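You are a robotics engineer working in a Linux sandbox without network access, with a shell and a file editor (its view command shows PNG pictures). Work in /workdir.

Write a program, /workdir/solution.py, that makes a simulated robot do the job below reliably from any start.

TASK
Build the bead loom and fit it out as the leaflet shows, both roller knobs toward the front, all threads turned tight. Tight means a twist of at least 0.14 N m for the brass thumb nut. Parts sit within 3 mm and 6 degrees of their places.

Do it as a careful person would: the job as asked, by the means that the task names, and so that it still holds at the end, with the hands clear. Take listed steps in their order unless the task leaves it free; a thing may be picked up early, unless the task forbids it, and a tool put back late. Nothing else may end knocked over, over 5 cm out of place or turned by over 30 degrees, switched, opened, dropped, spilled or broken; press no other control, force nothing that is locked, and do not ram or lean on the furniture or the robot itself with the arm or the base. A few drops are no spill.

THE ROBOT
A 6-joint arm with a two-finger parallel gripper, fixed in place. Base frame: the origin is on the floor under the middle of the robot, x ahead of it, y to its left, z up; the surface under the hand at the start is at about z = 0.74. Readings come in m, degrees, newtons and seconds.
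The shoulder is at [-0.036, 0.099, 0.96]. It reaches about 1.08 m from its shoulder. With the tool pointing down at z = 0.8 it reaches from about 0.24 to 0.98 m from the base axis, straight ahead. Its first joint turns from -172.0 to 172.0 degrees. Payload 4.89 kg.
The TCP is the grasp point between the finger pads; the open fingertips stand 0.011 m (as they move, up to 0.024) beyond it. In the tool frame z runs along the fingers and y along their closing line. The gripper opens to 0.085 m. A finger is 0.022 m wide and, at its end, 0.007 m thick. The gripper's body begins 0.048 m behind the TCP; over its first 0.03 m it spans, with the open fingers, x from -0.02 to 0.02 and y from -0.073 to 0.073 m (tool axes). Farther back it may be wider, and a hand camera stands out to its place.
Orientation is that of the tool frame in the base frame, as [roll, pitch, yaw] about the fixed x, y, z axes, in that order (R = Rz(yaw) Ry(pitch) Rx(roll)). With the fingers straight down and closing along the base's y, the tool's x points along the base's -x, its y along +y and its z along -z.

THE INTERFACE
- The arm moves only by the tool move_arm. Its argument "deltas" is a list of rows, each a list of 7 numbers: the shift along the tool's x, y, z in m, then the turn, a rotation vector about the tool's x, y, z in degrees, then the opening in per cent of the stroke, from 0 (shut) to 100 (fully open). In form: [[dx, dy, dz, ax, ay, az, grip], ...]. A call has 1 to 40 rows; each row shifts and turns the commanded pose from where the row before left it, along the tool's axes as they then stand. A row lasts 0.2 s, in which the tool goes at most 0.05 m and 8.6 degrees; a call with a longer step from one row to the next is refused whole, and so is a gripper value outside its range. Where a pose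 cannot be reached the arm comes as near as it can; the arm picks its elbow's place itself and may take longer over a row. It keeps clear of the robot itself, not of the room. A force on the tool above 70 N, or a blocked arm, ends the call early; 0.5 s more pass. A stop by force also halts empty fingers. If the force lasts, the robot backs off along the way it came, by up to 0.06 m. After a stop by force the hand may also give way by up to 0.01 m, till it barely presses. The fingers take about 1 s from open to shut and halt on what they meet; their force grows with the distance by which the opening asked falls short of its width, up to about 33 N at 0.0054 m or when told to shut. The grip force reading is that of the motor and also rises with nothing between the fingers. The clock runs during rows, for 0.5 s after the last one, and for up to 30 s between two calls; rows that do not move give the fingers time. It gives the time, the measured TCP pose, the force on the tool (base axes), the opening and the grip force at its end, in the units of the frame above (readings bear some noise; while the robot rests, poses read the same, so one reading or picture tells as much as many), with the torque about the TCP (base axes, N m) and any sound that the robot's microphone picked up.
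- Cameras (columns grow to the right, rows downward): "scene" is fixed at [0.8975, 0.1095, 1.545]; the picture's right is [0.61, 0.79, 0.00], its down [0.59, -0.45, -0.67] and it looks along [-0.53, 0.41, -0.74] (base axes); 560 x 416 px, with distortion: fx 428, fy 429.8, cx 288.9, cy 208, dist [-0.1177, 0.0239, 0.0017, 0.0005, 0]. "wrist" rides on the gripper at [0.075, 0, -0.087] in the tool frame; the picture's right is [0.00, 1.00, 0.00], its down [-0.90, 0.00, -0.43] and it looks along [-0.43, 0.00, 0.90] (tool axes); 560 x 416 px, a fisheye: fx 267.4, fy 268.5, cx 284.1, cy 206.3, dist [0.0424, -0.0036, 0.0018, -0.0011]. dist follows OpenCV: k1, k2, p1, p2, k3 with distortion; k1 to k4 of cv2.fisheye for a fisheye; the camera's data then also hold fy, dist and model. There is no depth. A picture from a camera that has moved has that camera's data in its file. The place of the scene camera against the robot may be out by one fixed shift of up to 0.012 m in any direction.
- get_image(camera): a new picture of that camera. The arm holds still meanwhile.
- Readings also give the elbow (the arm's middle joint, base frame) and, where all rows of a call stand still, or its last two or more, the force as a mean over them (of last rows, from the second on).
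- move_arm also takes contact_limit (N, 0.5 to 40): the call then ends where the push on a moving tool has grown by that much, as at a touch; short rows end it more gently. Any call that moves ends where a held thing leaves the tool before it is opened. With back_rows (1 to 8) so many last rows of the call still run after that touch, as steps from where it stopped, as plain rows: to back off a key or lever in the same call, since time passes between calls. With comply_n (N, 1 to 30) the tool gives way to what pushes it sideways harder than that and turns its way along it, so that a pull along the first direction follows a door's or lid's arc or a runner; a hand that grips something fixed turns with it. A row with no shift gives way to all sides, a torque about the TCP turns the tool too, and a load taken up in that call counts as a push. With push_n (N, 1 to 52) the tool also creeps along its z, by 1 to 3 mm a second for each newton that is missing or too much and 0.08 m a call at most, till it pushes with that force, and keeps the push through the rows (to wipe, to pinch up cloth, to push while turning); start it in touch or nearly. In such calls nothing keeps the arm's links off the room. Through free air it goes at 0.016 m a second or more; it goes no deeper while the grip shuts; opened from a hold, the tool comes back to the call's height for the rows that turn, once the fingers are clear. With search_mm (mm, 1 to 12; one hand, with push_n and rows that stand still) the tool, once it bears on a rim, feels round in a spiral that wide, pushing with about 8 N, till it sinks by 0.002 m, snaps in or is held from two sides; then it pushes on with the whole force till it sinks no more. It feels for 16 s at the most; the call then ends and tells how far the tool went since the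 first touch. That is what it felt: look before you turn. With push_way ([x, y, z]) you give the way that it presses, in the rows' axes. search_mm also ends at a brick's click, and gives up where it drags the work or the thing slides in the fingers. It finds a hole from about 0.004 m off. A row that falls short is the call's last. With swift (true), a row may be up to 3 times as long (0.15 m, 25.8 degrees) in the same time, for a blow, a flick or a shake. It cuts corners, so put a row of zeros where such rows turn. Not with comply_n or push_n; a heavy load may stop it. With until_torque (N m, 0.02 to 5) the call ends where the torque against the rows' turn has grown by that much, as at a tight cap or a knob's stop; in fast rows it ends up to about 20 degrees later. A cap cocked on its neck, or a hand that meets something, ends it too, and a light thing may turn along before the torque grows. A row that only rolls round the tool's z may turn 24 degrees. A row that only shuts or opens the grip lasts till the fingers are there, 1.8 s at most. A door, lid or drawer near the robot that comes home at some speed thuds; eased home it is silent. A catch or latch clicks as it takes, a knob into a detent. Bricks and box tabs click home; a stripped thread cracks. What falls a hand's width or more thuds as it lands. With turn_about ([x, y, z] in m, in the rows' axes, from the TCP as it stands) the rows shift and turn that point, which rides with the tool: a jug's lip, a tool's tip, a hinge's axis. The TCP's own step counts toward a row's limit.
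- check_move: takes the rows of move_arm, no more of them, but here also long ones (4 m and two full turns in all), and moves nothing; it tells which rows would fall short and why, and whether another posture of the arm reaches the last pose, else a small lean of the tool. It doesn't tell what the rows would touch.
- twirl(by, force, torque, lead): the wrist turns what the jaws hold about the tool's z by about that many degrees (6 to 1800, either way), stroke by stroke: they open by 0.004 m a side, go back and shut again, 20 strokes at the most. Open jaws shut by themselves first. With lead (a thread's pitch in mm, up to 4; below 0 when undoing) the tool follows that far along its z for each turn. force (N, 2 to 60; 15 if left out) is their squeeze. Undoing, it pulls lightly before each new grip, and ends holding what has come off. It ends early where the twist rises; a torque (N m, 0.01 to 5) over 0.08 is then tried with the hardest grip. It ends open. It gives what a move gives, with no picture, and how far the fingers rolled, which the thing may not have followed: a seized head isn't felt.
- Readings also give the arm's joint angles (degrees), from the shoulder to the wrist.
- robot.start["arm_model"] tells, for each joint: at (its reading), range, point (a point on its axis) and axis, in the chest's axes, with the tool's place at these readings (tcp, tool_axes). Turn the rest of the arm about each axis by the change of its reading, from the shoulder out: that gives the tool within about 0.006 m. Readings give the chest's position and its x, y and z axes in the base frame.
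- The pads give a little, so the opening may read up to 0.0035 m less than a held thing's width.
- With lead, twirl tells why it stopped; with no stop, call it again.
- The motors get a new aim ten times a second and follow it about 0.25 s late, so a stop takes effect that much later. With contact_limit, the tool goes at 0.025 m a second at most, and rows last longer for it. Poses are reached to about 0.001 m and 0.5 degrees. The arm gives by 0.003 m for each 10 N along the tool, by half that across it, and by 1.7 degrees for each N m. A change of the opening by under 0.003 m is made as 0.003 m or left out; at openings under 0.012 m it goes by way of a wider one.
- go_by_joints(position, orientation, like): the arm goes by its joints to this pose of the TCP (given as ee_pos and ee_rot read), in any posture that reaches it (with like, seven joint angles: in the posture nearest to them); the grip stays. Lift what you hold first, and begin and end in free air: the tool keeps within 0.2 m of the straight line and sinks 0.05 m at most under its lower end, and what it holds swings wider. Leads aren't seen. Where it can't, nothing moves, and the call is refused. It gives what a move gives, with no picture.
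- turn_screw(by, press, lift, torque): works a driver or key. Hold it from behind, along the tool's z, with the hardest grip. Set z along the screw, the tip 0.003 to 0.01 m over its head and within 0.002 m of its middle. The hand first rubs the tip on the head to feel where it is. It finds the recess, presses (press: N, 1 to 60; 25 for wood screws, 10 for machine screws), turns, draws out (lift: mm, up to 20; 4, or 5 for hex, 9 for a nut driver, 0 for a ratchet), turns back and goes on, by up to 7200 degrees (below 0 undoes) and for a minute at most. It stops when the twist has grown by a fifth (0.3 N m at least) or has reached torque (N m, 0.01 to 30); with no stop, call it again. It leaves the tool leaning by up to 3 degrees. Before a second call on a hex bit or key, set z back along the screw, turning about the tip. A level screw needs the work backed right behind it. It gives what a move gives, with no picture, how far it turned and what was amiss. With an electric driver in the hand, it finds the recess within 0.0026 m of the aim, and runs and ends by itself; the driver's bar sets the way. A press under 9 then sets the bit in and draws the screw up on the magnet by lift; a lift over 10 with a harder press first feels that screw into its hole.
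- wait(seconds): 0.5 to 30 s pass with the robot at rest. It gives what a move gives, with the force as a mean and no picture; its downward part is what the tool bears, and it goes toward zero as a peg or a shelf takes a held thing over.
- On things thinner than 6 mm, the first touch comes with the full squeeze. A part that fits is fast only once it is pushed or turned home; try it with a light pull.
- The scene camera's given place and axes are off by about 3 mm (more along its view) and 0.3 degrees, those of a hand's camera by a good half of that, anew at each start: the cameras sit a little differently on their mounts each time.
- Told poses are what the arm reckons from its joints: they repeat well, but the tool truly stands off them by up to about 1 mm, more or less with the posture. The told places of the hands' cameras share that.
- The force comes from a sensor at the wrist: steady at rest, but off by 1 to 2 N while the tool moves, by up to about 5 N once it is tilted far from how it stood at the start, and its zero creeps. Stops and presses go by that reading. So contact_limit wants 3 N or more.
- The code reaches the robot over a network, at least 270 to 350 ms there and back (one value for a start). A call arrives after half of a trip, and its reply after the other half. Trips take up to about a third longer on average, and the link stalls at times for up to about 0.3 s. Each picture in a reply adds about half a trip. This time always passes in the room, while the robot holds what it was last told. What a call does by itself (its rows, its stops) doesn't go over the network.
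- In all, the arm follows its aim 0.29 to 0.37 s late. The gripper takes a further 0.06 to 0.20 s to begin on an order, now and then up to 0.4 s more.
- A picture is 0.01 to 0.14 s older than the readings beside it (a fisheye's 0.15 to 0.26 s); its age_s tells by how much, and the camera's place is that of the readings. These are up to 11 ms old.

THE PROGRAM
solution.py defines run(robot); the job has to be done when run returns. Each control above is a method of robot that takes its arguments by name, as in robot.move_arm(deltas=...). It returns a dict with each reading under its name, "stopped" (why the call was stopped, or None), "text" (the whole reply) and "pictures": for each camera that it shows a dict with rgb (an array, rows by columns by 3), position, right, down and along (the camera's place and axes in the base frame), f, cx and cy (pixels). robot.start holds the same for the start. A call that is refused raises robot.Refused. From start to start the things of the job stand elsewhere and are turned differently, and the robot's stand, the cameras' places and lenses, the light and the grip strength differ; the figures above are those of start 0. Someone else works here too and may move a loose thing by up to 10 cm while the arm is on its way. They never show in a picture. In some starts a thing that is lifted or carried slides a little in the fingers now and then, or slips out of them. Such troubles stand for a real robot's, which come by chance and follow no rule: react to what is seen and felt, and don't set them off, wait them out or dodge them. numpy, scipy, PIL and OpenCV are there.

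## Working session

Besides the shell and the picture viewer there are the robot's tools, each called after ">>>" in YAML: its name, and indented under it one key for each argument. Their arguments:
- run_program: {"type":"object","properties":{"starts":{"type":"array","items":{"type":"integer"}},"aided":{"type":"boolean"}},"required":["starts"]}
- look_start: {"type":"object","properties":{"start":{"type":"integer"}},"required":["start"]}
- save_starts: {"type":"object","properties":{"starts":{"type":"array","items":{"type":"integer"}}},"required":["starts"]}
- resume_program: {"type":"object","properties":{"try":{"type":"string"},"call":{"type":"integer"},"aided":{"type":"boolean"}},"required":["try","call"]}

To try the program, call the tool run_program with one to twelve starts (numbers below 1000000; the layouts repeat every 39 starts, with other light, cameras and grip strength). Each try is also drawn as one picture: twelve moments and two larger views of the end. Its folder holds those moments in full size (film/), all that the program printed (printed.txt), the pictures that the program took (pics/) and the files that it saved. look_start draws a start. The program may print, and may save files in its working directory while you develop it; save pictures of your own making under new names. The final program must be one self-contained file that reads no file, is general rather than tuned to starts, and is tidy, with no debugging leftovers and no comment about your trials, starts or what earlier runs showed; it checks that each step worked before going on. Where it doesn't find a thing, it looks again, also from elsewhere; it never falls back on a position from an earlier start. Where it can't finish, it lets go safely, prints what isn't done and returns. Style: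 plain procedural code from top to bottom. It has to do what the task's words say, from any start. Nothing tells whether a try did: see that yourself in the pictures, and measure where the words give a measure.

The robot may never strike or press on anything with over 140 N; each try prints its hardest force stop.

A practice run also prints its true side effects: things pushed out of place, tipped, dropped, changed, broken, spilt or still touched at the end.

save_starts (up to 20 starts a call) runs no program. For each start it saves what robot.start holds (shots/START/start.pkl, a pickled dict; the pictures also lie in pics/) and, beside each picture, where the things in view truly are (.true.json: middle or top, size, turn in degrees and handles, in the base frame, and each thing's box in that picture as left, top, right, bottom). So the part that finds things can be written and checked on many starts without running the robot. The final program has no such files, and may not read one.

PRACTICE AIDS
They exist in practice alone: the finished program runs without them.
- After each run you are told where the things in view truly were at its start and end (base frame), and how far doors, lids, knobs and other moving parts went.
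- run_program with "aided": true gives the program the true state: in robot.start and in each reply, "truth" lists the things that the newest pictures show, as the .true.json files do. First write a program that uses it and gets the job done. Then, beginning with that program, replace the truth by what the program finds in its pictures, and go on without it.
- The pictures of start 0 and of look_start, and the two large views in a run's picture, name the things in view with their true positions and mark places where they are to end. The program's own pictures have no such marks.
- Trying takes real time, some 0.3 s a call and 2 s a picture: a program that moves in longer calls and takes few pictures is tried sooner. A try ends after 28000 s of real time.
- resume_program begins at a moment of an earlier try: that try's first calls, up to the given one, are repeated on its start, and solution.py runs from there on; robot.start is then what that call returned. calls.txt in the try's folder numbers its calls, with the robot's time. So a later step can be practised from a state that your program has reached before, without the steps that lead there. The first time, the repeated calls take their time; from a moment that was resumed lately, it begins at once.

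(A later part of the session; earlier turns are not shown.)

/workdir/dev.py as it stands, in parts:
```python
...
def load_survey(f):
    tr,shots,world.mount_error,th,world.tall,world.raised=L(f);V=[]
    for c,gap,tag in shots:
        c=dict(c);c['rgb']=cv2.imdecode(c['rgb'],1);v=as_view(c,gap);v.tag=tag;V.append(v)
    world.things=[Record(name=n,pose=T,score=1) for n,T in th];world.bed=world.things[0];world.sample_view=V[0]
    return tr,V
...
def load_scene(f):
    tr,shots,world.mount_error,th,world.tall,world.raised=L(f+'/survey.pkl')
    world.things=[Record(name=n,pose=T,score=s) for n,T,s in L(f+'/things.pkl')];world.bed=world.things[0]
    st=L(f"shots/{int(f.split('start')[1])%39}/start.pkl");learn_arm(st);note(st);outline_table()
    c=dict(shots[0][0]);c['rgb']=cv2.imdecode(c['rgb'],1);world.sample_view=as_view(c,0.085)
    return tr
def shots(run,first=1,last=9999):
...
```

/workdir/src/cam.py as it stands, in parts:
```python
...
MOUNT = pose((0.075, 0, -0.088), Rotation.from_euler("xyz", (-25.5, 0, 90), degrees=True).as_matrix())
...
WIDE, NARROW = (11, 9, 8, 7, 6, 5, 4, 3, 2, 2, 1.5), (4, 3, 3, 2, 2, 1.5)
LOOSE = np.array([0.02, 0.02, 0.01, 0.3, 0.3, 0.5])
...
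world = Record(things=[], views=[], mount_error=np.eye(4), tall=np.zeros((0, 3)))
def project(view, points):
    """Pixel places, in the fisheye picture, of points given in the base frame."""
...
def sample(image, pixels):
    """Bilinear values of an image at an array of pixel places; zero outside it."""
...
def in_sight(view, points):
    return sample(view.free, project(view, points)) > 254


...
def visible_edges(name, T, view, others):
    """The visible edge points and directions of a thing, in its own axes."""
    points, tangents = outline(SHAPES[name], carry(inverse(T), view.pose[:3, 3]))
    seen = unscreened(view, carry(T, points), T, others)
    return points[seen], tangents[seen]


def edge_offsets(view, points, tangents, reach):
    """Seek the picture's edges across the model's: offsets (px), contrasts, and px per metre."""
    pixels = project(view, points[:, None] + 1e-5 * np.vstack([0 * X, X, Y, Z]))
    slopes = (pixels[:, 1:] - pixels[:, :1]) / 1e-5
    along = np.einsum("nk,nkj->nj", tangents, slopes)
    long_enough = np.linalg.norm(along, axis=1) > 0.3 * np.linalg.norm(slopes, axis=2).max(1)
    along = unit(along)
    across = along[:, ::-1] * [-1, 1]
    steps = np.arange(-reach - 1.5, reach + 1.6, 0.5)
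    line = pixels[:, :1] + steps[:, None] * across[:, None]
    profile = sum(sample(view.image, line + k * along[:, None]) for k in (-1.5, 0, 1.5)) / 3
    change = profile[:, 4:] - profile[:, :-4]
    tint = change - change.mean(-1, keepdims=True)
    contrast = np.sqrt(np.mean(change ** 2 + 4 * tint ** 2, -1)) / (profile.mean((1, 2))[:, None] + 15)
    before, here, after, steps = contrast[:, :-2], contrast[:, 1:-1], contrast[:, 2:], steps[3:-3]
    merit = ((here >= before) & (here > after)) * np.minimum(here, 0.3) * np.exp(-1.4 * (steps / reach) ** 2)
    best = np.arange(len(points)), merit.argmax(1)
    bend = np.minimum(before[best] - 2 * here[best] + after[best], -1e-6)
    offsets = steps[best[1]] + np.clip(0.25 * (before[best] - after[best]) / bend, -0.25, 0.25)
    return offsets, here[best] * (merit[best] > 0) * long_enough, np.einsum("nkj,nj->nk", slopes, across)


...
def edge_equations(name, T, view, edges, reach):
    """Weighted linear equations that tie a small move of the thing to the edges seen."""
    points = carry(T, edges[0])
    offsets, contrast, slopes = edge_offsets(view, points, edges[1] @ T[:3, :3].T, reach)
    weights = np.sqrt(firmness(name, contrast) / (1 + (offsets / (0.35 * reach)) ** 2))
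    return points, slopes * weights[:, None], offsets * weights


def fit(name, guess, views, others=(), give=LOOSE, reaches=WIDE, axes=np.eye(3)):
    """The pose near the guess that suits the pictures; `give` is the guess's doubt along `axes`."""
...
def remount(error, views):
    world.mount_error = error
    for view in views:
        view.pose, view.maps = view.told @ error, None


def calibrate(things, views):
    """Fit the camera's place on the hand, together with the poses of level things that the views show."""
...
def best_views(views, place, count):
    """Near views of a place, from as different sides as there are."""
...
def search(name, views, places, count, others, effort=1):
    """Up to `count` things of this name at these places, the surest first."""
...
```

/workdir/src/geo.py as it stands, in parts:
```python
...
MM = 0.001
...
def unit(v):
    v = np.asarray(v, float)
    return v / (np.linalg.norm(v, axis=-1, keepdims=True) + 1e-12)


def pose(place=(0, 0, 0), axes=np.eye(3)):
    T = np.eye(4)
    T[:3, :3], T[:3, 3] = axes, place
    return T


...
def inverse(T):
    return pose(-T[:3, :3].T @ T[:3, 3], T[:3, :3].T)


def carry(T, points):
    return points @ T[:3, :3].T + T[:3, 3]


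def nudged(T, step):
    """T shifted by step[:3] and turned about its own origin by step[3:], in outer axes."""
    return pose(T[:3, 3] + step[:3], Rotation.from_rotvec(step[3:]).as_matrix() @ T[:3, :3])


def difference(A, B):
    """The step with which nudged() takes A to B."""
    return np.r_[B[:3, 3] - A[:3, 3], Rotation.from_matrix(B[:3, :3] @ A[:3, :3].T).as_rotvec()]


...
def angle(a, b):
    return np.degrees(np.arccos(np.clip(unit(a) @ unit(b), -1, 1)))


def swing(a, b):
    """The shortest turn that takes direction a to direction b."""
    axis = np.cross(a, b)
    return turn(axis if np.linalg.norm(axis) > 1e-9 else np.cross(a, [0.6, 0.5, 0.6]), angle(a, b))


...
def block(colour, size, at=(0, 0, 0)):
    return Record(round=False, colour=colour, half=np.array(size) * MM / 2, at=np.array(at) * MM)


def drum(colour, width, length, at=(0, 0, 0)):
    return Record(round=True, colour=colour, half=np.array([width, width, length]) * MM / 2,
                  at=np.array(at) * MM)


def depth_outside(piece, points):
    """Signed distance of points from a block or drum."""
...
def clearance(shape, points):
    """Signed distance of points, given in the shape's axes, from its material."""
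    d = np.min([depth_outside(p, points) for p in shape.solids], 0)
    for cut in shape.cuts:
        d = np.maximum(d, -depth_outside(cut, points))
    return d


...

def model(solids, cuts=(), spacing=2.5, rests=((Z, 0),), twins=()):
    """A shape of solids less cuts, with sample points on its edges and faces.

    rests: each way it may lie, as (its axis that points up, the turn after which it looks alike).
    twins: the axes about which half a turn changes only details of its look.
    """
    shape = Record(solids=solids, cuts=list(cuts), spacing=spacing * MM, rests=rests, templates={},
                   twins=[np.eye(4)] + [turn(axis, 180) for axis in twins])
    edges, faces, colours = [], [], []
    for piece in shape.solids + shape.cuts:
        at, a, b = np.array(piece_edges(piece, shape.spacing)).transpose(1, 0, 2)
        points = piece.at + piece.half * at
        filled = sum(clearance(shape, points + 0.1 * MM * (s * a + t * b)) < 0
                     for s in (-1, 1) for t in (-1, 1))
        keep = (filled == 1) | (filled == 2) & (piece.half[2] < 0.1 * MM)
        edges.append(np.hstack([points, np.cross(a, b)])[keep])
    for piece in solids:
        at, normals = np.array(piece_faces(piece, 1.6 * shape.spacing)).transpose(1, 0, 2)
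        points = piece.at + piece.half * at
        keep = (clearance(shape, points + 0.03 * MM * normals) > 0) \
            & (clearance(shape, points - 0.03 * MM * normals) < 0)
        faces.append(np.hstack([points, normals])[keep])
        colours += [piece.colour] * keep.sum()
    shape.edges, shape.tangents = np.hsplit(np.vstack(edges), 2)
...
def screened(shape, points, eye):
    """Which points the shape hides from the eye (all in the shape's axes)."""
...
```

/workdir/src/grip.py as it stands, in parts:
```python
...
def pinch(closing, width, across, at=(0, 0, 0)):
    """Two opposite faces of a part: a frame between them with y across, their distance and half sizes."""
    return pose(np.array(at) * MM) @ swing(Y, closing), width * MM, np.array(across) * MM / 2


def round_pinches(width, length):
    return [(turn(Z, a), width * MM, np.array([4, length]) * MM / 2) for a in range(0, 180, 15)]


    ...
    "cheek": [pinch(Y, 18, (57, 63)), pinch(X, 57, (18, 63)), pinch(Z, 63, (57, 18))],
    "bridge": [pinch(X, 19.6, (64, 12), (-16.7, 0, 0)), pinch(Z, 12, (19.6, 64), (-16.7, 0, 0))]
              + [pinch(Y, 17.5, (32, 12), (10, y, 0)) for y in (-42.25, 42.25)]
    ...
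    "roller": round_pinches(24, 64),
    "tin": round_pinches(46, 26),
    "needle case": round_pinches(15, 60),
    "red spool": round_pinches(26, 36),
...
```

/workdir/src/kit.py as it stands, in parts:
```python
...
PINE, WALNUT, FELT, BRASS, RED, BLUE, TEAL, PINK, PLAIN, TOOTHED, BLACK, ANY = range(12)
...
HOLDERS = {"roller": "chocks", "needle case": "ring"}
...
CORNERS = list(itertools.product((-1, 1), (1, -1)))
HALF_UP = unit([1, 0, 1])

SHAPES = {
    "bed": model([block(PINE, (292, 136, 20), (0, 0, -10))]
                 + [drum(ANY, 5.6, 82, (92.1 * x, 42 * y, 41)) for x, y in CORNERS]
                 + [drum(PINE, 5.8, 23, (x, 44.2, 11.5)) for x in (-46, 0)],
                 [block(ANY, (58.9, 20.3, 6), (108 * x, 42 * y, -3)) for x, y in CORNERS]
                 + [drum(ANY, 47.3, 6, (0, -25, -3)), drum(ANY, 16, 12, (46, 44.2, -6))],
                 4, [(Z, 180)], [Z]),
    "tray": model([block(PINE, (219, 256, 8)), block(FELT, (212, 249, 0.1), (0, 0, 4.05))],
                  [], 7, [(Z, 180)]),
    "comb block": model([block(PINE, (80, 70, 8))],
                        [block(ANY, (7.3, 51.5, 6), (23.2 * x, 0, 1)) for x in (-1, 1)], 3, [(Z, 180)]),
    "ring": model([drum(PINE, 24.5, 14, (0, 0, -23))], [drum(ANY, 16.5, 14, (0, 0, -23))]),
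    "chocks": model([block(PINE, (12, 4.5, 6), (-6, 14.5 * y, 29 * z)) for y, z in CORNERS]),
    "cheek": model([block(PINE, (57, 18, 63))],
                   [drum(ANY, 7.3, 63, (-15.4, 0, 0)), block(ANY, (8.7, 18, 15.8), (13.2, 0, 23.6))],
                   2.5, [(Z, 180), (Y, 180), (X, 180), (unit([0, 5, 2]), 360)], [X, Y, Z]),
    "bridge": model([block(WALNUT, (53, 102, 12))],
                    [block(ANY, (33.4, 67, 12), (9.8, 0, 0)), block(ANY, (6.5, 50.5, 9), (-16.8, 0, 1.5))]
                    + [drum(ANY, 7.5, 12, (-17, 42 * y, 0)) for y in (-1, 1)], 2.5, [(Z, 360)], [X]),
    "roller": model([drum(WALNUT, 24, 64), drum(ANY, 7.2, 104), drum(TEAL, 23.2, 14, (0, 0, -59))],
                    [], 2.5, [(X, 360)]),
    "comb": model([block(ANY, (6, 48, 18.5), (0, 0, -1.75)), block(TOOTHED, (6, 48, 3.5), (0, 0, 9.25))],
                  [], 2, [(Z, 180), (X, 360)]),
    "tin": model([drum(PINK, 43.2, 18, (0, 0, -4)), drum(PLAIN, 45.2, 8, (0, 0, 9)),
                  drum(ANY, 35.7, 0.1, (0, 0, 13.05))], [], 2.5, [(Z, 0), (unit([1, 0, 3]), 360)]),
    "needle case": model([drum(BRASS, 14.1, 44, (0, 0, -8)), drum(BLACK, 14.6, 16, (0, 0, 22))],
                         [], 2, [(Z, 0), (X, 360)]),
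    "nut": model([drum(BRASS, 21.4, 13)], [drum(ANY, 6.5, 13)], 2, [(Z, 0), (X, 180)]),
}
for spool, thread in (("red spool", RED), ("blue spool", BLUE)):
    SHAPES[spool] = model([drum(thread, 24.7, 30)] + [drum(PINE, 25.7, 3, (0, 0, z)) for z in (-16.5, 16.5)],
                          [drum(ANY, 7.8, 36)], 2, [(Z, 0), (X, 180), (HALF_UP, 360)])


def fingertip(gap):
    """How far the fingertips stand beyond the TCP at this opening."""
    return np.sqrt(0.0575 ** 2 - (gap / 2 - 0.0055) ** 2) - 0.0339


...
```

View /workdir/v/a.png

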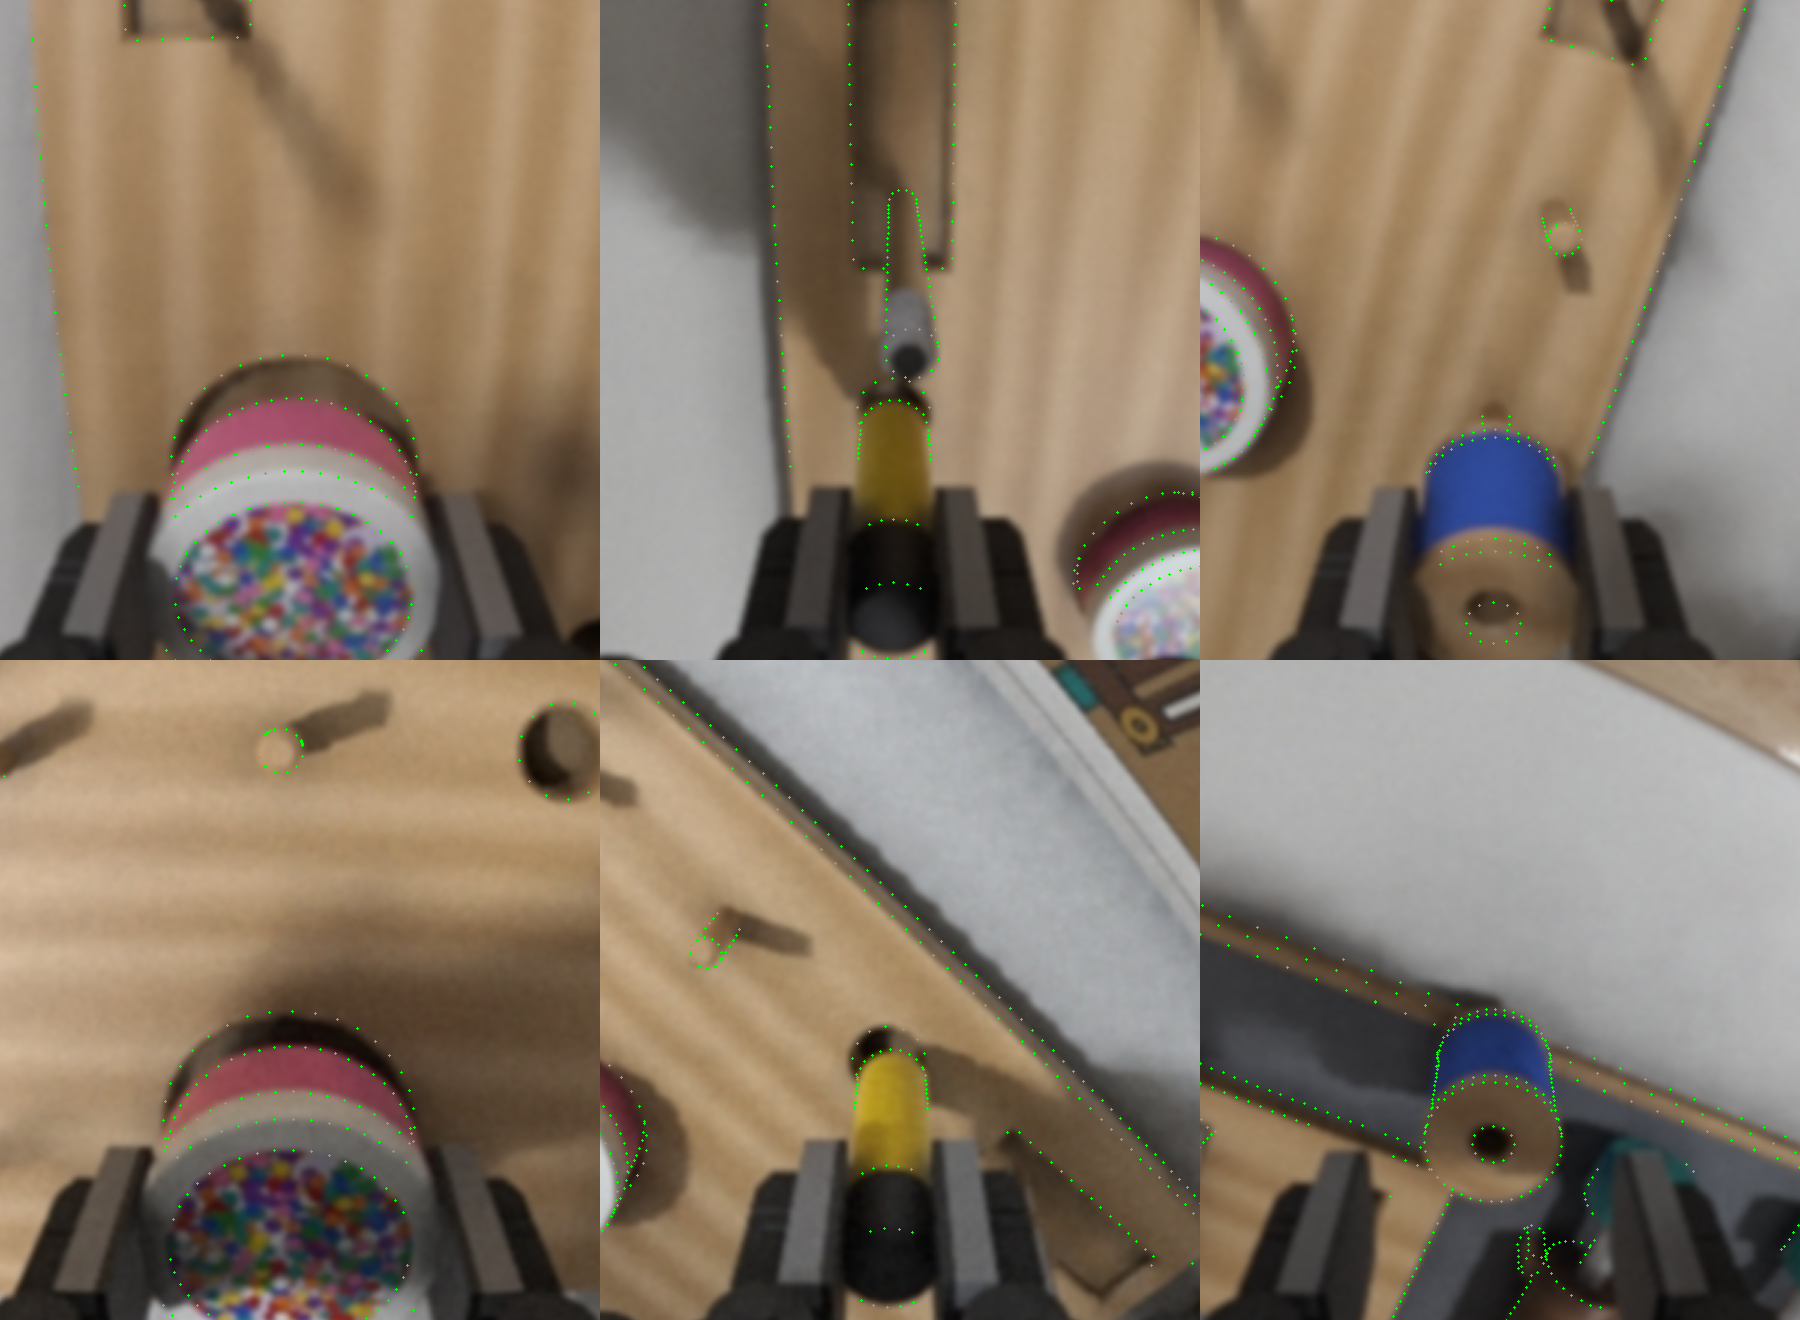

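```bash
cd /workdir && cat > t16.py <<'E'
from dev import *
def ncc_z(V,c,half,z0,Rm=np.eye(3),res=0.0005):
    V=best_views(V,np.array([*c[:2],z0]),6)
    u=np.arange(-half[0],half[0],res);w=np.arange(-half[1],half[1],res)
    G=np.stack(np.broadcast_arrays(u[None],w[:,None],0),-1)@Rm.T
    zs=z0+np.arange(-4,4.1,0.25)*MM;sc=[]
    for z in zs:
        P=G+[c[0],c[1],z];I=[]
        for v in V:
            if in_sight(v,P.reshape(-1,3)).mean()<0.98: I.append(None);continue
            g=sample(v.grey,project(v,P));g=cv2.GaussianBlur(g,(0,0),1.2)-cv2.GaussianBlur(g,(0,0),6);I.append(g/np.linalg.norm(g))
        I=[i for i in I if i is not None]
        sc.append(np.mean([np.sum(a*b) for a,b in itertools.combinations(I,2)]) if len(I)>1 else 0)
    k=int(np.argmax(sc));return round((zs[k]-z0)*1e3,2),round(sc[k],2),len(I)
for run in sys.argv[1:]:
    S=shots(run,1,29 if '27' in run else 26);last=shots(run,30,30)[30]
    V=list(S.values());remount(last.err,V);near=[v for v in V if v.tool[2,3]<1];high=[v for v in V if v.tool[2,3]>1]
    bed=last.things[0]
    print(run,len(near),len(high))
    for nm,vs in(('near',near),('high',high)):
        print(nm,'bed top',[ncc_z(vs,carry(bed.pose,np.array(p)),(0.02,0.015),0.76,bed.pose[:3,:3]) for p in([-0.055,-0.02,0],[0.055,-0.02,0],[0.115,0,0],[-0.115,0,0])])
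        T=fit('bed',bed.pose,best_views(vs,bed.pose[:3,3],6),(),LOOSE,NARROW);print('  free bed',difference(bed.pose,T)*1e3)
    tin=[t for t in last.things if t.name=='tin'][0];print('tin top',ncc_z(near,tin.pose[:3,3],(0.012,0.012),0.774),tin.pose[2,3])
    for t in last.things[1:4]:
        T=fit(t.name,t.pose,best_views(near,t.pose[:3,3],6),(),LOOSE,NARROW);print('  free',t.name,t.pose[2,3],difference(t.pose,T)*1e3)
E
python3 t16.py 013_start27 013_start15
```

```text
013_start27 20 9
near bed top [(np.float64(1.75), np.float32(0.87), 6), (np.float64(0.75), np.float32(0.78), 6), (np.float64(0.75), np.float32(0.89), 6), (np.float64(0.5), np.float32(0.92), 5)]
  free bed [ 0.0728 -0.0141  0.2176 -0.8131  1.6111  0.3586]
high bed top [(np.float64(0.75), np.float32(0.86), 6), (np.float64(0.5), np.float32(0.95), 6), (np.float64(1.0), np.float32(0.95), 6), (np.float64(0.0), np.float32(0.93), 6)]
  free bed [-0.383  -0.0978 -0.3246 -0.6317  1.361   0.1435]
tin top (np.float64(1.5), np.float32(0.69), 5) 0.762409846675658
  free tray 0.7441333335338963 [ 0.8654  1.4042  1.1261 -0.784   9.9856 -1.3447]
  free tray 0.7441463929702207 [ 0.3577  1.7397  0.7936  5.7668 -0.961   4.7862]
  free comb block 0.7532141468548283 [0.1188 0.0085 0.0474 4.1197 0.5093 0.5312]
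013_start15 17 9
near bed top [(np.float64(1.25), np.float32(0.73), 6), (np.float64(1.25), np.float32(0.85), 6), (np.float64(0.75), np.float32(0.58), 6), (np.float64(1.0), np.float32(0.85), 5)]
  free bed [ 0.0277  0.0085  0.1597 -0.4477 -0.0151  0.3195]
high bed top [(np.float64(-1.0), np.float32(0.53), 5), (np.float64(-0.75), np.float32(0.85), 6), (np.float64(-0.5), np.float32(0.81), 6), (np.float64(-0.5), np.float32(0.84), 6)]
  free bed [ 0.2984 -0.5216 -0.1674 -0.5184  1.6412 -0.2888]
tin top (np.float64(1.25), np.float32(0.78), 6) 0.761959500688386
  free tray 0.7441236103062698 [ 1.0311  0.8011  1.7654 -5.0008 -0.4932 -4.0955]
  free tray 0.7440912941802421 [ 0.0097 -0.949   1.2373  3.4552 15.7763  0.8574]
  free comb block 0.7531477406726241 [-0.1289 -0.0274 -0.0129  2.8867  5.4861  0.1035]
```

```bash
cd /workdir && cat > t17.py <<'E'
from dev import *
def tex_calibrate(bed,V):
    res=0.001;u=np.arange(-0.14,0.14,res);w=np.arange(-0.062,0.062,res)
    G=np.stack(np.broadcast_arrays(u[None],w[:,None],0),-1);P=carry(bed.pose,G);sh=SHAPES['bed']
    top=(clearance(sh,G-[0,0,0.0002])<0)&(clearance(sh,G+[0,0,0.0005])>0)
    masks=[]
    for v in V:
        m=top&in_sight(v,P)&~screened(sh,G.reshape(-1,3)+[0,0,.0005],carry(inverse(bed.pose),v.pose[:3,3])).reshape(top.shape)
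        m&=unit(v.pose[:3,3]-P)[...,2]>0.7
        masks.append(cv2.erode(m.astype(np.uint8),np.ones((9,9))).astype(np.float32))
    def ortho(v,m,err):
        v.pose=v.told@err;g=sample(v.grey,project(v,P))
        b=lambda s:cv2.GaussianBlur(g*m,(0,0),s)/(cv2.GaussianBlur(m,(0,0),s)+1e-6)
        return (b(1.3)-b(4))*m
    err=world.mount_error;M=np.array(masks);n=M.sum(0)
    prior=np.r_[[0.003]*3,[0.004]*3]**-2.
    for it in range(6):
        def resid(e):
            I=np.array([ortho(v,m,e) for v,m in zip(V,masks)]);return ((I-I.sum(0)/np.maximum(n,1))*M)[:,::2,::2][(M*(n>1))[:,::2,::2]>0]
        r=resid(err);J=np.array([(resid(nudged(err,np.eye(6)[k]*h))-resid(nudged(err,-np.eye(6)[k]*h)))/(2*h) for k,h in enumerate([2e-4]*3+[1e-3]*3)]).T
        s=1.5*np.median(np.abs(r));wt=1/(1+(r/(2*s))**2)**2/s**2/8
        step=np.linalg.solve((J.T*wt)@J+np.diag(prior),-(J.T*wt)@r+prior*difference(err,np.eye(4)))
        err=nudged(err,step*(1.5 if it<4 else 1))
    return err
def dataset(run):
    if os.path.exists(glob.glob(f'runs/{run}*')[0]+'/shots.pkl'):
        S=shots(run);k=min(k for k,v in S.items() if len(v.things)>10);V=[v for j,v in S.items() if j<k];remount(S[k].err,V);return V,S[k].things
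    load_scene('runs/'+run);th=world.things;tr,V=load_survey(f'runs/{run}/survey.pkl');return V,th
if __name__=='__main__':
  out={}
  for run in sys.argv[1:]:
    V,th=dataset(run);bed=th[0];e0=world.mount_error
    vs=[v for v in V if np.linalg.norm((v.tool[:3,3]-bed.pose[:3,3])[:2])<0.25 and in_sight(v,bed.pose[:3,3][None])[0]]
    e=tex_calibrate(bed,vs);out[run]=e
    print(run,len(vs),difference(np.eye(4),e0)*1e3,'->',difference(e0,e)*1e3, 'tool', MOUNT[:3,:3]@difference(e0,e)[:3]*1e3,flush=True)
  pickle.dump(out,open('texcal.pkl','wb'))
E
python3 t17.py 013_start27 013_start15 011_start{4,8,21,24,37} 010_start14
```

```text
013_start27 17 [ 0.4699 -0.5788 -2.1226 -0.0053  2.7512  0.7528] -> [-0.034  -0.5099  0.4579 -0.6667  0.2811 -0.7157] tool [ 0.2631 -0.034   0.6328]
013_start15 16 [ 1.2769  0.7644 -0.931  -4.6855  1.3063  3.8705] -> [-0.1773 -0.524   1.5009 -0.0574  1.3939 -3.4822] tool [-0.1732 -0.1773  1.5803]
011_start4 20 [ 1.6453 -1.1893  0.2607 -1.079   2.0722  2.8191] -> [-0.001  -0.2395  0.8424  0.0671  0.423  -1.3258] tool [-0.1465 -0.001   0.8635]
011_start8 18 [-0.6955  0.8847 -6.5146 -5.3128 -1.8937 -1.1363] -> [ 0.0362 -0.4039  0.9976 -0.0656  0.2271 -0.5657] tool [-0.0649  0.0362  1.0743]
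011_start21 17 [-1.0338  0.3938 -2.1845 -2.3188  4.1692  3.0152] -> [-0.0769 -0.3062  0.7263 -0.3205  0.8597 -1.6931] tool [-0.0363 -0.0769  0.7874]
011_start24 23 [-1.8109 -0.006   0.1003 -0.5902  3.6967  1.4422] -> [ 0.1334 -0.5216  1.0652 -0.3041 -0.968   2.4126] tool [0.0123 0.1334 1.186 ]
011_start37 15 [ 1.4719  0.2155 -3.0342 -0.8447 -1.543   0.4378] -> [ 0.0832 -0.4703  1.2965 -0.3187  0.2331 -1.4421] tool [-0.1337  0.0832  1.3727]
010_start14 15 [ 0.8133  0.5549 -1.2577 -0.9269 -1.1202 -0.5816] -> [ 0.1383 -0.1019  1.9922  1.0303  0.0964 -0.822 ] tool [-0.7657  0.1383  1.842 ]
```

```bash
cd /workdir && cat > t18.py <<'E'
from t17 import *
cal=L('texcal.pkl');D=[]
def level_pose(t):
    T=t.pose;k=np.abs(T[2,:3]).argmax();up=T[:3,k]*np.sign(T[2,k]);sh=SHAPES[t.name]
    if t.name=='roller': up=unit(Z-T[2,2]*T[:3,2])
    if angle(up,Z)>3 or (k<2 and sh.solids[0].round and t.name!='roller'): return None
    T=pose(T[:3,3],swing(up,Z)[:3,:3]@T[:3,:3])
    half={'bed':20,'tray':4,'comb block':4,'cheek':[28.5,9,31.5][k],'bridge':6,'roller':12,'comb':[3,24,11][k],'tin':13,'needle case':30,'nut':7}.get(t.name,18)*MM
    lv=np.array([0.74,0.748,0.75]);foot=T[2,3]-half-0.0012*(t.name not in('bed','tray'));T[2,3]=lv[np.abs(lv-foot).argmin()]+half
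    return T if np.abs(lv-foot).min()<0.002 else None
for run in cal:
    V,th=dataset(run);remount(cal[run],V);V=[v for v in V if v.tool[2,3]<1]
    if run.startswith('013'):
        pass
    for t in th:
        if t.name in HOLDERS.values(): continue
        T=level_pose(t)
        if T is not None: D.append([t.name,T,best_views(V,T[:3,3],10 if t.name=='bed' else 6),[o for o in th if o is not t]])
    for v in V: v.maps=None
def groups(sh):
    G={}
    for i,p in enumerate(sh.solids+sh.cuts): G.setdefault((p.round,*np.round(p.half*1e5),*np.round(np.abs(p.at[:2])*1e5),np.round(p.at[2]*1e5),i>=len(sh.solids)),[]).append(p)
    return list(G.values())
for name in sys.argv[1:] or SHAPES:
    items=[d for d in D if d[0]==name]
    if not items: continue
    sh=SHAPES[name];G=groups(sh);n=6*len(G);x=np.zeros(n)
    for reach in (4,3,2.5,2,1.5,1.5):
        H=np.eye(n)/0.001**2;g=-x/0.001**2;back=[];cnt=np.zeros(len(G))
        for d in items:
            rows=[]
            for v in d[2]:
                P,Tg=visible_edges(name,d[1],v,d[3])
                if not len(P): continue
                B=np.zeros((len(P),3,n));done=np.zeros(len(P),bool)
                for j,ps in list(enumerate(G))[::-1]:
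                    for p in ps:
                        on=(np.abs(depth_outside(p,P))<1e-6)&~done;u=(P-p.at)/p.half
                        e=(np.abs(np.abs(u)-1)<1e-4)
                        on&=(np.abs(np.hypot(u[:,0],u[:,1])-1)<1e-4) if p.round else e.sum(1)>=2
                        done|=on;cnt[j]+=on.sum()
                        B[on,0,6*j]=u[on,0]/2;B[on,1,6*j+(0 if p.round else 1)]=u[on,1]/2
                        B[on,2,6*j+2]=(1+u[on,2])/2;B[on,2,6*j+3]=(1-u[on,2])/2
                        B[on,0,6*j+4]=np.sign(p.at[0]);B[on,1,6*j+5]=np.sign(p.at[1])
                pts,sl,off=edge_equations(name,d[1],v,(P+B@x,Tg),reach)
                A=np.c_[sl[:,:2],np.cross(pts-d[1][:3,3],sl)[:,2],np.einsum('nk,nkj->nj',sl@d[1][:3,:3],B),off];rows.append(A)
            A=np.vstack(rows);N=A.T@A;Pi=np.linalg.inv(N[:3,:3]+np.diag([1e4,1e4,100]));S=N[3:,3:]-N[3:,:3]@Pi@N[:3,3:]
            H+=S[:-1,:-1];g+=S[:-1,-1];back.append((Pi,N))
        dx=np.linalg.solve(H,g);x+=dx
        for d,(Pi,N) in zip(items,back):
            s=Pi@(N[:3,-1]-N[:3,3:-1]@dx);d[1]=nudged(d[1],np.r_[s[:2],0,0,0,s[2]])
    print(name,len(items));sd=np.sqrt(np.diag(np.linalg.inv(H)))*1e3
    for j,ps in enumerate(G):
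        p=ps[0];now=np.r_[2*p.half[:2],p.at[2]+p.half[2],p.at[2]-p.half[2],np.abs(p.at[:2])]*1e3
        print('   ','drum' if p.round else 'block',' '.join(f'{l} {a:.1f}{b*1e3:+.2f}' for l,a,b,s in zip(['wx','wy','top','bot','x','y'],now,x[6*j:6*j+6],sd[6*j:6*j+6]) if s<0.5))
E
python3 t18.py
```

```text
bed 8
    block wx 292.0-0.57 wy 136.0-0.52 top 0.0-0.63 bot -20.0+2.90
    drum wx 5.6-0.26 top 82.0-0.66 bot 0.0-4.50 x 92.1-0.12 y 42.0-0.03
    drum wx 5.8-0.36 top 23.0+0.41 x 46.0-0.15 y 44.2-0.24
    drum wx 5.8-0.10 top 23.0+0.62 y 44.2-0.21
    block wx 58.9+0.06 wy 20.3+0.19 top 0.0-0.49 x 108.0-0.08 y 42.0+0.01
    drum wx 47.3-0.44 top 0.0-0.29 y 25.0-0.08
    drum wx 16.0-0.39 top 0.0-0.02 x 46.0-0.04 y 44.2-0.33
tray 16
    block wx 219.0+0.92 wy 256.0+1.52 top 4.0-0.86 bot -4.0+2.97
    block wx 212.0-0.29 wy 249.0+2.69 top 4.1+0.12 bot 4.0+0.12
comb block 8
    block wx 80.0-0.05 wy 70.0-0.23 top 4.0-0.07 bot -4.0+0.74
    block wx 7.3+0.37 wy 51.5-1.40 top 4.0-0.64 x 23.2-0.69
cheek 30
    block wx 57.0-0.35 wy 18.0-0.35 top 31.5-0.06 bot -31.5+0.35
    drum wx 7.3-0.74 top 31.5-0.68 bot -31.5+1.06 x 15.4+0.61
    block wx 8.7+0.00 wy 18.0-0.25 top 31.5-0.76 bot 15.7+0.09 x 13.2-0.20
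bridge 14
    block wx 53.0-0.32 wy 102.0-0.31 top 6.0-0.21 bot -6.0+0.56
    block wx 33.4-0.42 wy 67.0+0.28 top 6.0-0.14 bot -6.0+0.43 x 9.8+0.06
    block wx 6.5+0.28 wy 50.5-1.08 top 6.0-0.57 x 16.8-0.37
    drum wx 7.5-0.68 top 6.0-0.20 bot -6.0-0.31 x 17.0-0.50 y 42.0-0.03
roller 16
    drum wx 24.0-0.06 top 32.0+0.24 bot -32.0+0.40
    drum wx 7.2-0.65 top 52.0-0.52
    drum wx 23.2-0.56 top -52.0-0.12 bot -66.0+0.00
comb 8
    block wx 6.0-0.32 wy 48.0-0.23 bot -11.0+0.14
    block wx 6.0+0.02 wy 48.0+0.39 top 11.0+0.04
tin 5
    drum wx 43.2+0.54 bot -13.0+1.10
    drum wx 45.2+0.15 top 13.0-0.56 bot 5.0-0.11
    drum wx 35.7-0.27 top 13.1+0.13
needle case 8
    drum wx 14.1-0.28
    drum wx 14.6-0.62 top 30.0-1.08 bot 14.0+0.27
nut 18
    drum wx 21.4-0.25 top 6.5-0.17 bot -6.5+3.76
    drum wx 6.5-0.83 top 6.5+0.57 bot -6.5+1.25
red spool 6
    drum wx 24.7+0.04
    drum wx 25.7-0.65 top -15.0+0.03 bot -18.0+2.88
    drum wx 25.7+0.46 top 18.0-0.34 bot 15.0+2.12
    drum wx 7.8-0.99 top 18.0-0.41
blue spool 6
    drum wx 24.7+0.02
    drum wx 25.7-1.54 top -15.0+0.86 bot -18.0+3.73
    drum wx 25.7+0.58 top 18.0-0.42 bot 15.0+1.50
    drum wx 7.8-0.98 top 18.0-0.34
```

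```bash
cd /workdir && python3 - <<'E'
import re
def sub(f,a,b):
    s=open(f'src/{f}.py').read();assert a in s,(f,a);open(f'src/{f}.py','w').write(s.replace(a,b))
sub('geo','def model(solids, cuts=(), spacing=2.5, rests=((Z, 0),), twins=()):','def model(solids, cuts=(), spacing=2.5, rests=((Z, 0),), twins=(), shaded=-999):')
sub('geo','''change only details of its look.
''','''change only details of its look.
    shaded: the height below which its edges are lost in its shadow.
''')
sub('geo','''        edges.append(np.hstack([points, np.cross(a, b)])[keep])''','''        edges.append(np.hstack([points, np.cross(a, b)])[keep & (points[:, 2] > shaded * MM)])''')
s=open('src/kit.py').read()
i=s.index('SHAPES = {');j=s.index('def fingertip')
s=s[:i]+'''SHAPES = {
    "bed": model([block(PINE, (291.5, 135.5, 19.5), (0, 0, -10.25))]
                 + [drum(ANY, 5.4, 82, (92 * x, 42 * y, 40.5)) for x, y in CORNERS]
                 + [drum(PINE, 5.6, 24, (x, 44, 11.5)) for x in (-46, 0)],
                 [block(ANY, (59, 20.5, 5.5), (108 * x, 42 * y, -3.25)) for x, y in CORNERS]
                 + [drum(ANY, 46.9, 5.5, (0, -25, -3.25)), drum(ANY, 15.6, 12.5, (46, 44, -6.75))],
                 4, [(Z, 180)], [Z], -19),
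    "tray": model([block(PINE, (220, 259, 8)), block(FELT, (212, 252, 0.1), (0, 0, 4.05))],
                  [], 7, [(Z, 180)], [], -3.9),
    "comb block": model([block(PINE, (80, 70, 8))],
                        [block(ANY, (7.5, 50, 6), (22.5 * x, 0, 1)) for x in (-1, 1)], 3, [(Z, 180)]),
    "ring": model([drum(PINE, 24.5, 14, (0, 0, -23))], [drum(ANY, 16.5, 14, (0, 0, -23))]),
    "chocks": model([block(PINE, (12, 4.5, 6), (-6, 14.5 * y, 29 * z)) for y, z in CORNERS]),
    "cheek": model([block(PINE, (56.7, 17.7, 62.8))],
                   [drum(ANY, 6.7, 62.8, (-16, 0, 0)), block(ANY, (8.7, 17.7, 15.6), (13, 0, 23.6))],
                   2.5, [(Z, 180), (Y, 180), (X, 180), (unit([0, 5, 2]), 360)], [X, Y, Z]),
    "bridge": model([block(WALNUT, (52.7, 101.7, 11.6))],
                    [block(ANY, (33, 67.3, 11.6), (9.85, 0, 0)), block(ANY, (6.8, 49.4, 9), (-16.5, 0, 1.3))]
                    + [drum(ANY, 6.8, 11.6, (-16.5, 42 * y, 0)) for y in (-1, 1)], 2.5, [(Z, 360)], [X]),
    "roller": model([drum(WALNUT, 24, 64), drum(ANY, 6.6, 103.6, (0, 0, -0.2)), drum(TEAL, 22.7, 14, (0, 0, -59))],
                    [], 2.5, [(X, 360)]),
    "comb": model([block(ANY, (5.9, 48, 18.5), (0, 0, -1.75)), block(TOOTHED, (5.9, 48, 3.5), (0, 0, 9.25))],
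                  [], 2, [(Z, 180), (X, 360)]),
    "tin": model([drum(PINK, 43.6, 17.9, (0, 0, -4.05)), drum(PLAIN, 45.3, 7.8, (0, 0, 8.8)),
                  drum(ANY, 35.5, 0.1, (0, 0, 12.75))], [], 2.5, [(Z, 0), (unit([1, 0, 3]), 360)]),
    "needle case": model([drum(BRASS, 13.8, 44.2, (0, 0, -7.9)), drum(BLACK, 14.1, 15, (0, 0, 21.7))],
                         [], 2, [(Z, 0), (X, 360)]),
    "nut": model([drum(BRASS, 21.2, 13)], [drum(ANY, 5.8, 13)], 2, [(Z, 0), (X, 180)]),
}
for spool, thread in (("red spool", RED), ("blue spool", BLUE)):
    SHAPES[spool] = model([drum(thread, 24.7, 31)] + [drum(PINE, 26, 2.2, (0, 0, z)) for z in (-16.6, 16.6)],
                          [drum(ANY, 6.8, 35.4)], 2, [(Z, 0), (X, 180), (HALF_UP, 360)])


'''+s[j:]
open('src/kit.py','w').write(s)
sub('grip','pinch(X, 19.6, (64, 12), (-16.7, 0, 0)), pinch(Z, 12, (19.6, 64), (-16.7, 0, 0))','pinch(X, 20, (64, 12), (-16.5, 0, 0)), pinch(Z, 12, (20, 64), (-16.5, 0, 0))')
sub('grip','round_pinches(46, 26)','round_pinches(45.5, 26)')
sub('grip','round_pinches(15, 60)','round_pinches(14.5, 60)')
E
python3 t17.py 013_start27 013_start15 >/dev/null 2>&1 </dev/null; python3 t17.py 013_start27 013_start15 011_start{4,8,21,24,37} 010_start14 >/dev/null; cat > t19.py <<'E'
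from t17 import *
cal=L('texcal.pkl')
for run in cal:
    V,th=dataset(run);bed=th[0];high=[v for v in V if v.tool[2,3]>1];n=len(high)
    vs=high[-6:]+V[n:n+5];remount(np.eye(4),V);bed.pose[2,3]=0.76
    calibrate([bed],high[-6:]);remount(world.mount_error,V);calibrate([bed],vs);d=difference(cal[run],world.mount_error)*1e3
    print(run,'tool',MOUNT[:3,:3]@d[:3],MOUNT[:3,:3]@d[3:],bed.pose[2,3])
E
python3 t19.py; python3 t18.py bed tray cheek tin
```

```text
013_start27 tool [-0.3277  0.0487 -0.4214] [0.027  0.787  0.9059] 0.7599917965939115
013_start15 tool [ 0.212   0.0503 -1.4413] [-0.2513  0.0021  2.2588] 0.7599923867885462
011_start4 tool [ 0.1794 -0.2817 -0.7453] [-0.1187 -0.1072 -2.7078] 0.7600137534847636
011_start8 tool [ 0.0931 -0.1196 -1.1072] [-0.1964  0.0163  0.7574] 0.759960569438477
011_start21 tool [ 0.0284  0.0456 -0.921 ] [0.1266 0.3403 0.6827] 0.7599786545624013
011_start24 tool [-0.0347  0.0009 -1.1264] [ 0.2523  0.3498 -0.6383] 0.7600128453673018
011_start37 tool [ 0.1117 -0.3136 -1.3981] [-0.3525  0.402  -1.6883] 0.7599865332511102
010_start14 tool [ 0.732  -0.0833 -2.0117] [ 0.0302 -0.9381  0.463 ] 0.759981195690873
bed 8
    block wx 292.0-0.57 wy 136.0-0.52 top 0.0-0.63 bot -20.0+2.90
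    drum wx 5.6-0.26 top 82.0-0.66 bot 0.0-4.50 x 92.1-0.12 y 42.0-0.03
    drum wx 5.8-0.36 top 23.0+0.41 x 46.0-0.15 y 44.2-0.24
    drum wx 5.8-0.10 top 23.0+0.62 y 44.2-0.21
    block wx 58.9+0.06 wy 20.3+0.19 top 0.0-0.49 x 108.0-0.08 y 42.0+0.01
    drum wx 47.3-0.44 top 0.0-0.29 y 25.0-0.08
    drum wx 16.0-0.39 top 0.0-0.02 x 46.0-0.04 y 44.2-0.33
tray 16
    block wx 219.0+0.92 wy 256.0+1.52 top 4.0-0.86 bot -4.0+2.97
    block wx 212.0-0.29 wy 249.0+2.69 top 4.1+0.12 bot 4.0+0.12
cheek 30
    block wx 57.0-0.35 wy 18.0-0.35 top 31.5-0.06 bot -31.5+0.35
    drum wx 7.3-0.74 top 31.5-0.68 bot -31.5+1.06 x 15.4+0.61
    block wx 8.7+0.00 wy 18.0-0.25 top 31.5-0.76 bot 15.7+0.09 x 13.2-0.20
tin 5
    drum wx 43.2+0.54 bot -13.0+1.10
    drum wx 45.2+0.15 top 13.0-0.56 bot 5.0-0.11
    drum wx 35.7-0.27 top 13.1+0.13Traceback (most recent call last):
  File "<stdin>", line 5, in <module>
  File "<stdin>", line 3, in sub
AssertionError: ('geo', 'change only details of its look.\n')
```

```bash
cd /workdir && cat > ed.py <<'E'
def sub(f,a,b,n=1):
    s=open(f'/workdir/src/{f}.py').read();assert s.count(a)>=1,(f,a);assert n==0 or s.count(a)==n,(f,a,s.count(a));open(f'/workdir/src/{f}.py','w').write(s.replace(a,b))
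def fn(f,name,new):
    """replace a top-level function"""
    import re
    s=open(f'/workdir/src/{f}.py').read();i=s.index(f'def {name}(');m=re.search(r'\n\n\n(?=\S)',s[i:]);j=i+m.start() if m else len(s.rstrip('\n'))
    open(f'/workdir/src/{f}.py','w').write(s[:i]+new.strip('\n')+s[j:] if new.strip() else s[:i].rstrip('\n')+s[j:])
E
python3 - <<'E'
from ed import *
sub('geo','''changes only details of its look.
''','''changes only details of its look.
    shaded: the height below which its edges are lost in its shadow.
''')
sub('geo','''        edges.append(np.hstack([points, np.cross(a, b)])[keep])''','''        edges.append(np.hstack([points, np.cross(a, b)])[keep & (points[:, 2] > shaded * MM)])''')
s=open('src/kit.py').read()
i=s.index('SHAPES = {');j=s.index('def fingertip')
s=s[:i]+'''SHAPES = {
    "bed": model([block(PINE, (291.5, 135.5, 19.5), (0, 0, -10.25))]
                 + [drum(ANY, 5.4, 82, (92 * x, 42 * y, 40.5)) for x, y in CORNERS]
                 + [drum(PINE, 5.6, 24, (x, 44, 11.5)) for x in (-46, 0)],
                 [block(ANY, (59, 20.5, 5.5), (108 * x, 42 * y, -3.25)) for x, y in CORNERS]
                 + [drum(ANY, 46.9, 5.5, (0, -25, -3.25)), drum(ANY, 15.6, 12.5, (46, 44, -6.75))],
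                 4, [(Z, 180)], [Z], -19),
    "tray": model([block(PINE, (220, 259, 8)), block(FELT, (212, 252, 0.1), (0, 0, 4.05))],
                  [], 7, [(Z, 180)], [], -3.9),
    "comb block": model([block(PINE, (80, 70, 8))],
                        [block(ANY, (7.5, 50, 6), (22.5 * x, 0, 1)) for x in (-1, 1)], 3, [(Z, 180)]),
    "ring": model([drum(PINE, 24.5, 14, (0, 0, -23))], [drum(ANY, 16.5, 14, (0, 0, -23))]),
    "chocks": model([block(PINE, (12, 4.5, 6), (-6, 14.5 * y, 29 * z)) for y, z in CORNERS]),
    "cheek": model([block(PINE, (56.7, 17.7, 62.8))],
                   [drum(ANY, 6.7, 62.8, (-16, 0, 0)), block(ANY, (8.7, 17.7, 15.6), (13, 0, 23.6))],
                   2.5, [(Z, 180), (Y, 180), (X, 180), (unit([0, 5, 2]), 360)], [X, Y, Z]),
    "bridge": model([block(WALNUT, (52.7, 101.7, 11.6))],
                    [block(ANY, (33, 67.3, 11.6), (9.85, 0, 0)), block(ANY, (6.8, 49.4, 9), (-16.5, 0, 1.3))]
                    + [drum(ANY, 6.8, 11.6, (-16.5, 42 * y, 0)) for y in (-1, 1)], 2.5, [(Z, 360)], [X]),
    "roller": model([drum(WALNUT, 24, 64), drum(ANY, 6.6, 103.6, (0, 0, -0.2)), drum(TEAL, 22.7, 14, (0, 0, -59))],
                    [], 2.5, [(X, 360)]),
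    "comb": model([block(ANY, (5.9, 48, 18.5), (0, 0, -1.75)), block(TOOTHED, (5.9, 48, 3.5), (0, 0, 9.25))],
                  [], 2, [(Z, 180), (X, 360)]),
    "tin": model([drum(PINK, 43.6, 17.9, (0, 0, -4.05)), drum(PLAIN, 45.3, 7.8, (0, 0, 8.8)),
                  drum(ANY, 35.5, 0.1, (0, 0, 12.75))], [], 2.5, [(Z, 0), (unit([1, 0, 3]), 360)]),
    "needle case": model([drum(BRASS, 13.8, 44.2, (0, 0, -7.9)), drum(BLACK, 14.1, 15, (0, 0, 21.7))],
                         [], 2, [(Z, 0), (X, 360)]),
    "nut": model([drum(BRASS, 21.2, 13)], [drum(ANY, 5.8, 13)], 2, [(Z, 0), (X, 180)]),
}
for spool, thread in (("red spool", RED), ("blue spool", BLUE)):
    SHAPES[spool] = model([drum(thread, 24.7, 31)] + [drum(PINE, 26, 2.2, (0, 0, z)) for z in (-16.6, 16.6)],
                          [drum(ANY, 6.8, 35.4)], 2, [(Z, 0), (X, 180), (HALF_UP, 360)])


'''+s[j:]
open('src/kit.py','w').write(s)
sub('grip','pinch(X, 19.6, (64, 12), (-16.7, 0, 0)), pinch(Z, 12, (19.6, 64), (-16.7, 0, 0))','pinch(X, 20, (64, 12), (-16.5, 0, 0)), pinch(Z, 12, (20, 64), (-16.5, 0, 0))')
sub('grip','round_pinches(46, 26)','round_pinches(45.5, 26)')
sub('grip','round_pinches(15, 60)','round_pinches(14.5, 60)')
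E
python3 t19.py; python3 t18.py bed tray cheek tin
```

```text
013_start27 tool [-0.5264  0.1664  0.6241] [0.016  0.9083 2.393 ] 0.7599999338549458
013_start15 tool [ 0.0023  0.1301 -0.5041] [-0.153   0.2233  2.6695] 0.759997967306899
011_start4 tool [-0.0639 -0.2849  0.1995] [-0.1891  0.0869 -2.371 ] 0.7600174619757901
011_start8 tool [-0.1341 -0.0304 -0.0334] [-0.2013  0.1028  1.6461] 0.7599714985775177
011_start21 tool [-0.1842 -0.0214  0.0625] [0.1238 0.4775 0.0119] 0.7599908835307607
011_start24 tool [-0.2423  0.0673 -0.1114] [ 0.2383  0.4675 -0.1309] 0.760017508384918
011_start37 tool [-0.124  -0.3297 -0.4199] [-0.4115  0.5616 -1.6316] 0.7599964312237351
010_start14 tool [ 0.5025 -0.0905 -1.0669] [-0.1818 -0.7173  1.1086] 0.759981982539707
bed 8
    block wx 291.5-0.01 wy 135.5+0.02 top -0.5-0.16
    drum wx 5.4-0.05 top 81.5-0.19 bot -0.5-4.01 x 92.0-0.02 y 42.0-0.03
    drum wx 5.6-0.17 top 23.5-0.07 x 46.0-0.14 y 44.0-0.05
    drum wx 5.6+0.10 top 23.5+0.19 y 44.0-0.02
    block wx 59.0-0.04 wy 20.5-0.01 top -0.5+0.01 x 108.0-0.08 y 42.0+0.01
    drum wx 46.9-0.04 top -0.5+0.21 y 25.0-0.08
    drum wx 15.6+0.01 top -0.5+0.49 x 46.0-0.05 y 44.0-0.13
tray 16
    block wx 220.0-0.19 wy 259.0+0.70 top 4.0-0.51
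    block wx 212.0-0.28 wy 252.0-0.29 top 4.1+0.07 bot 4.0+0.08
cheek 30
    block wx 56.7-0.06 wy 17.7-0.04 top 31.4+0.04 bot -31.4+0.25
    drum wx 6.7-0.14 top 31.4-0.58 bot -31.4+0.97 x 16.0+0.01
    block wx 8.7+0.00 wy 17.7+0.04 top 31.4-0.66 bot 15.8-0.01 x 13.0-0.00
tin 5
    drum wx 43.6+0.12 bot -13.0+1.08
    drum wx 45.3+0.05 top 12.7-0.26 bot 4.9-0.01
    drum wx 35.5-0.08 top 12.8+0.43
```

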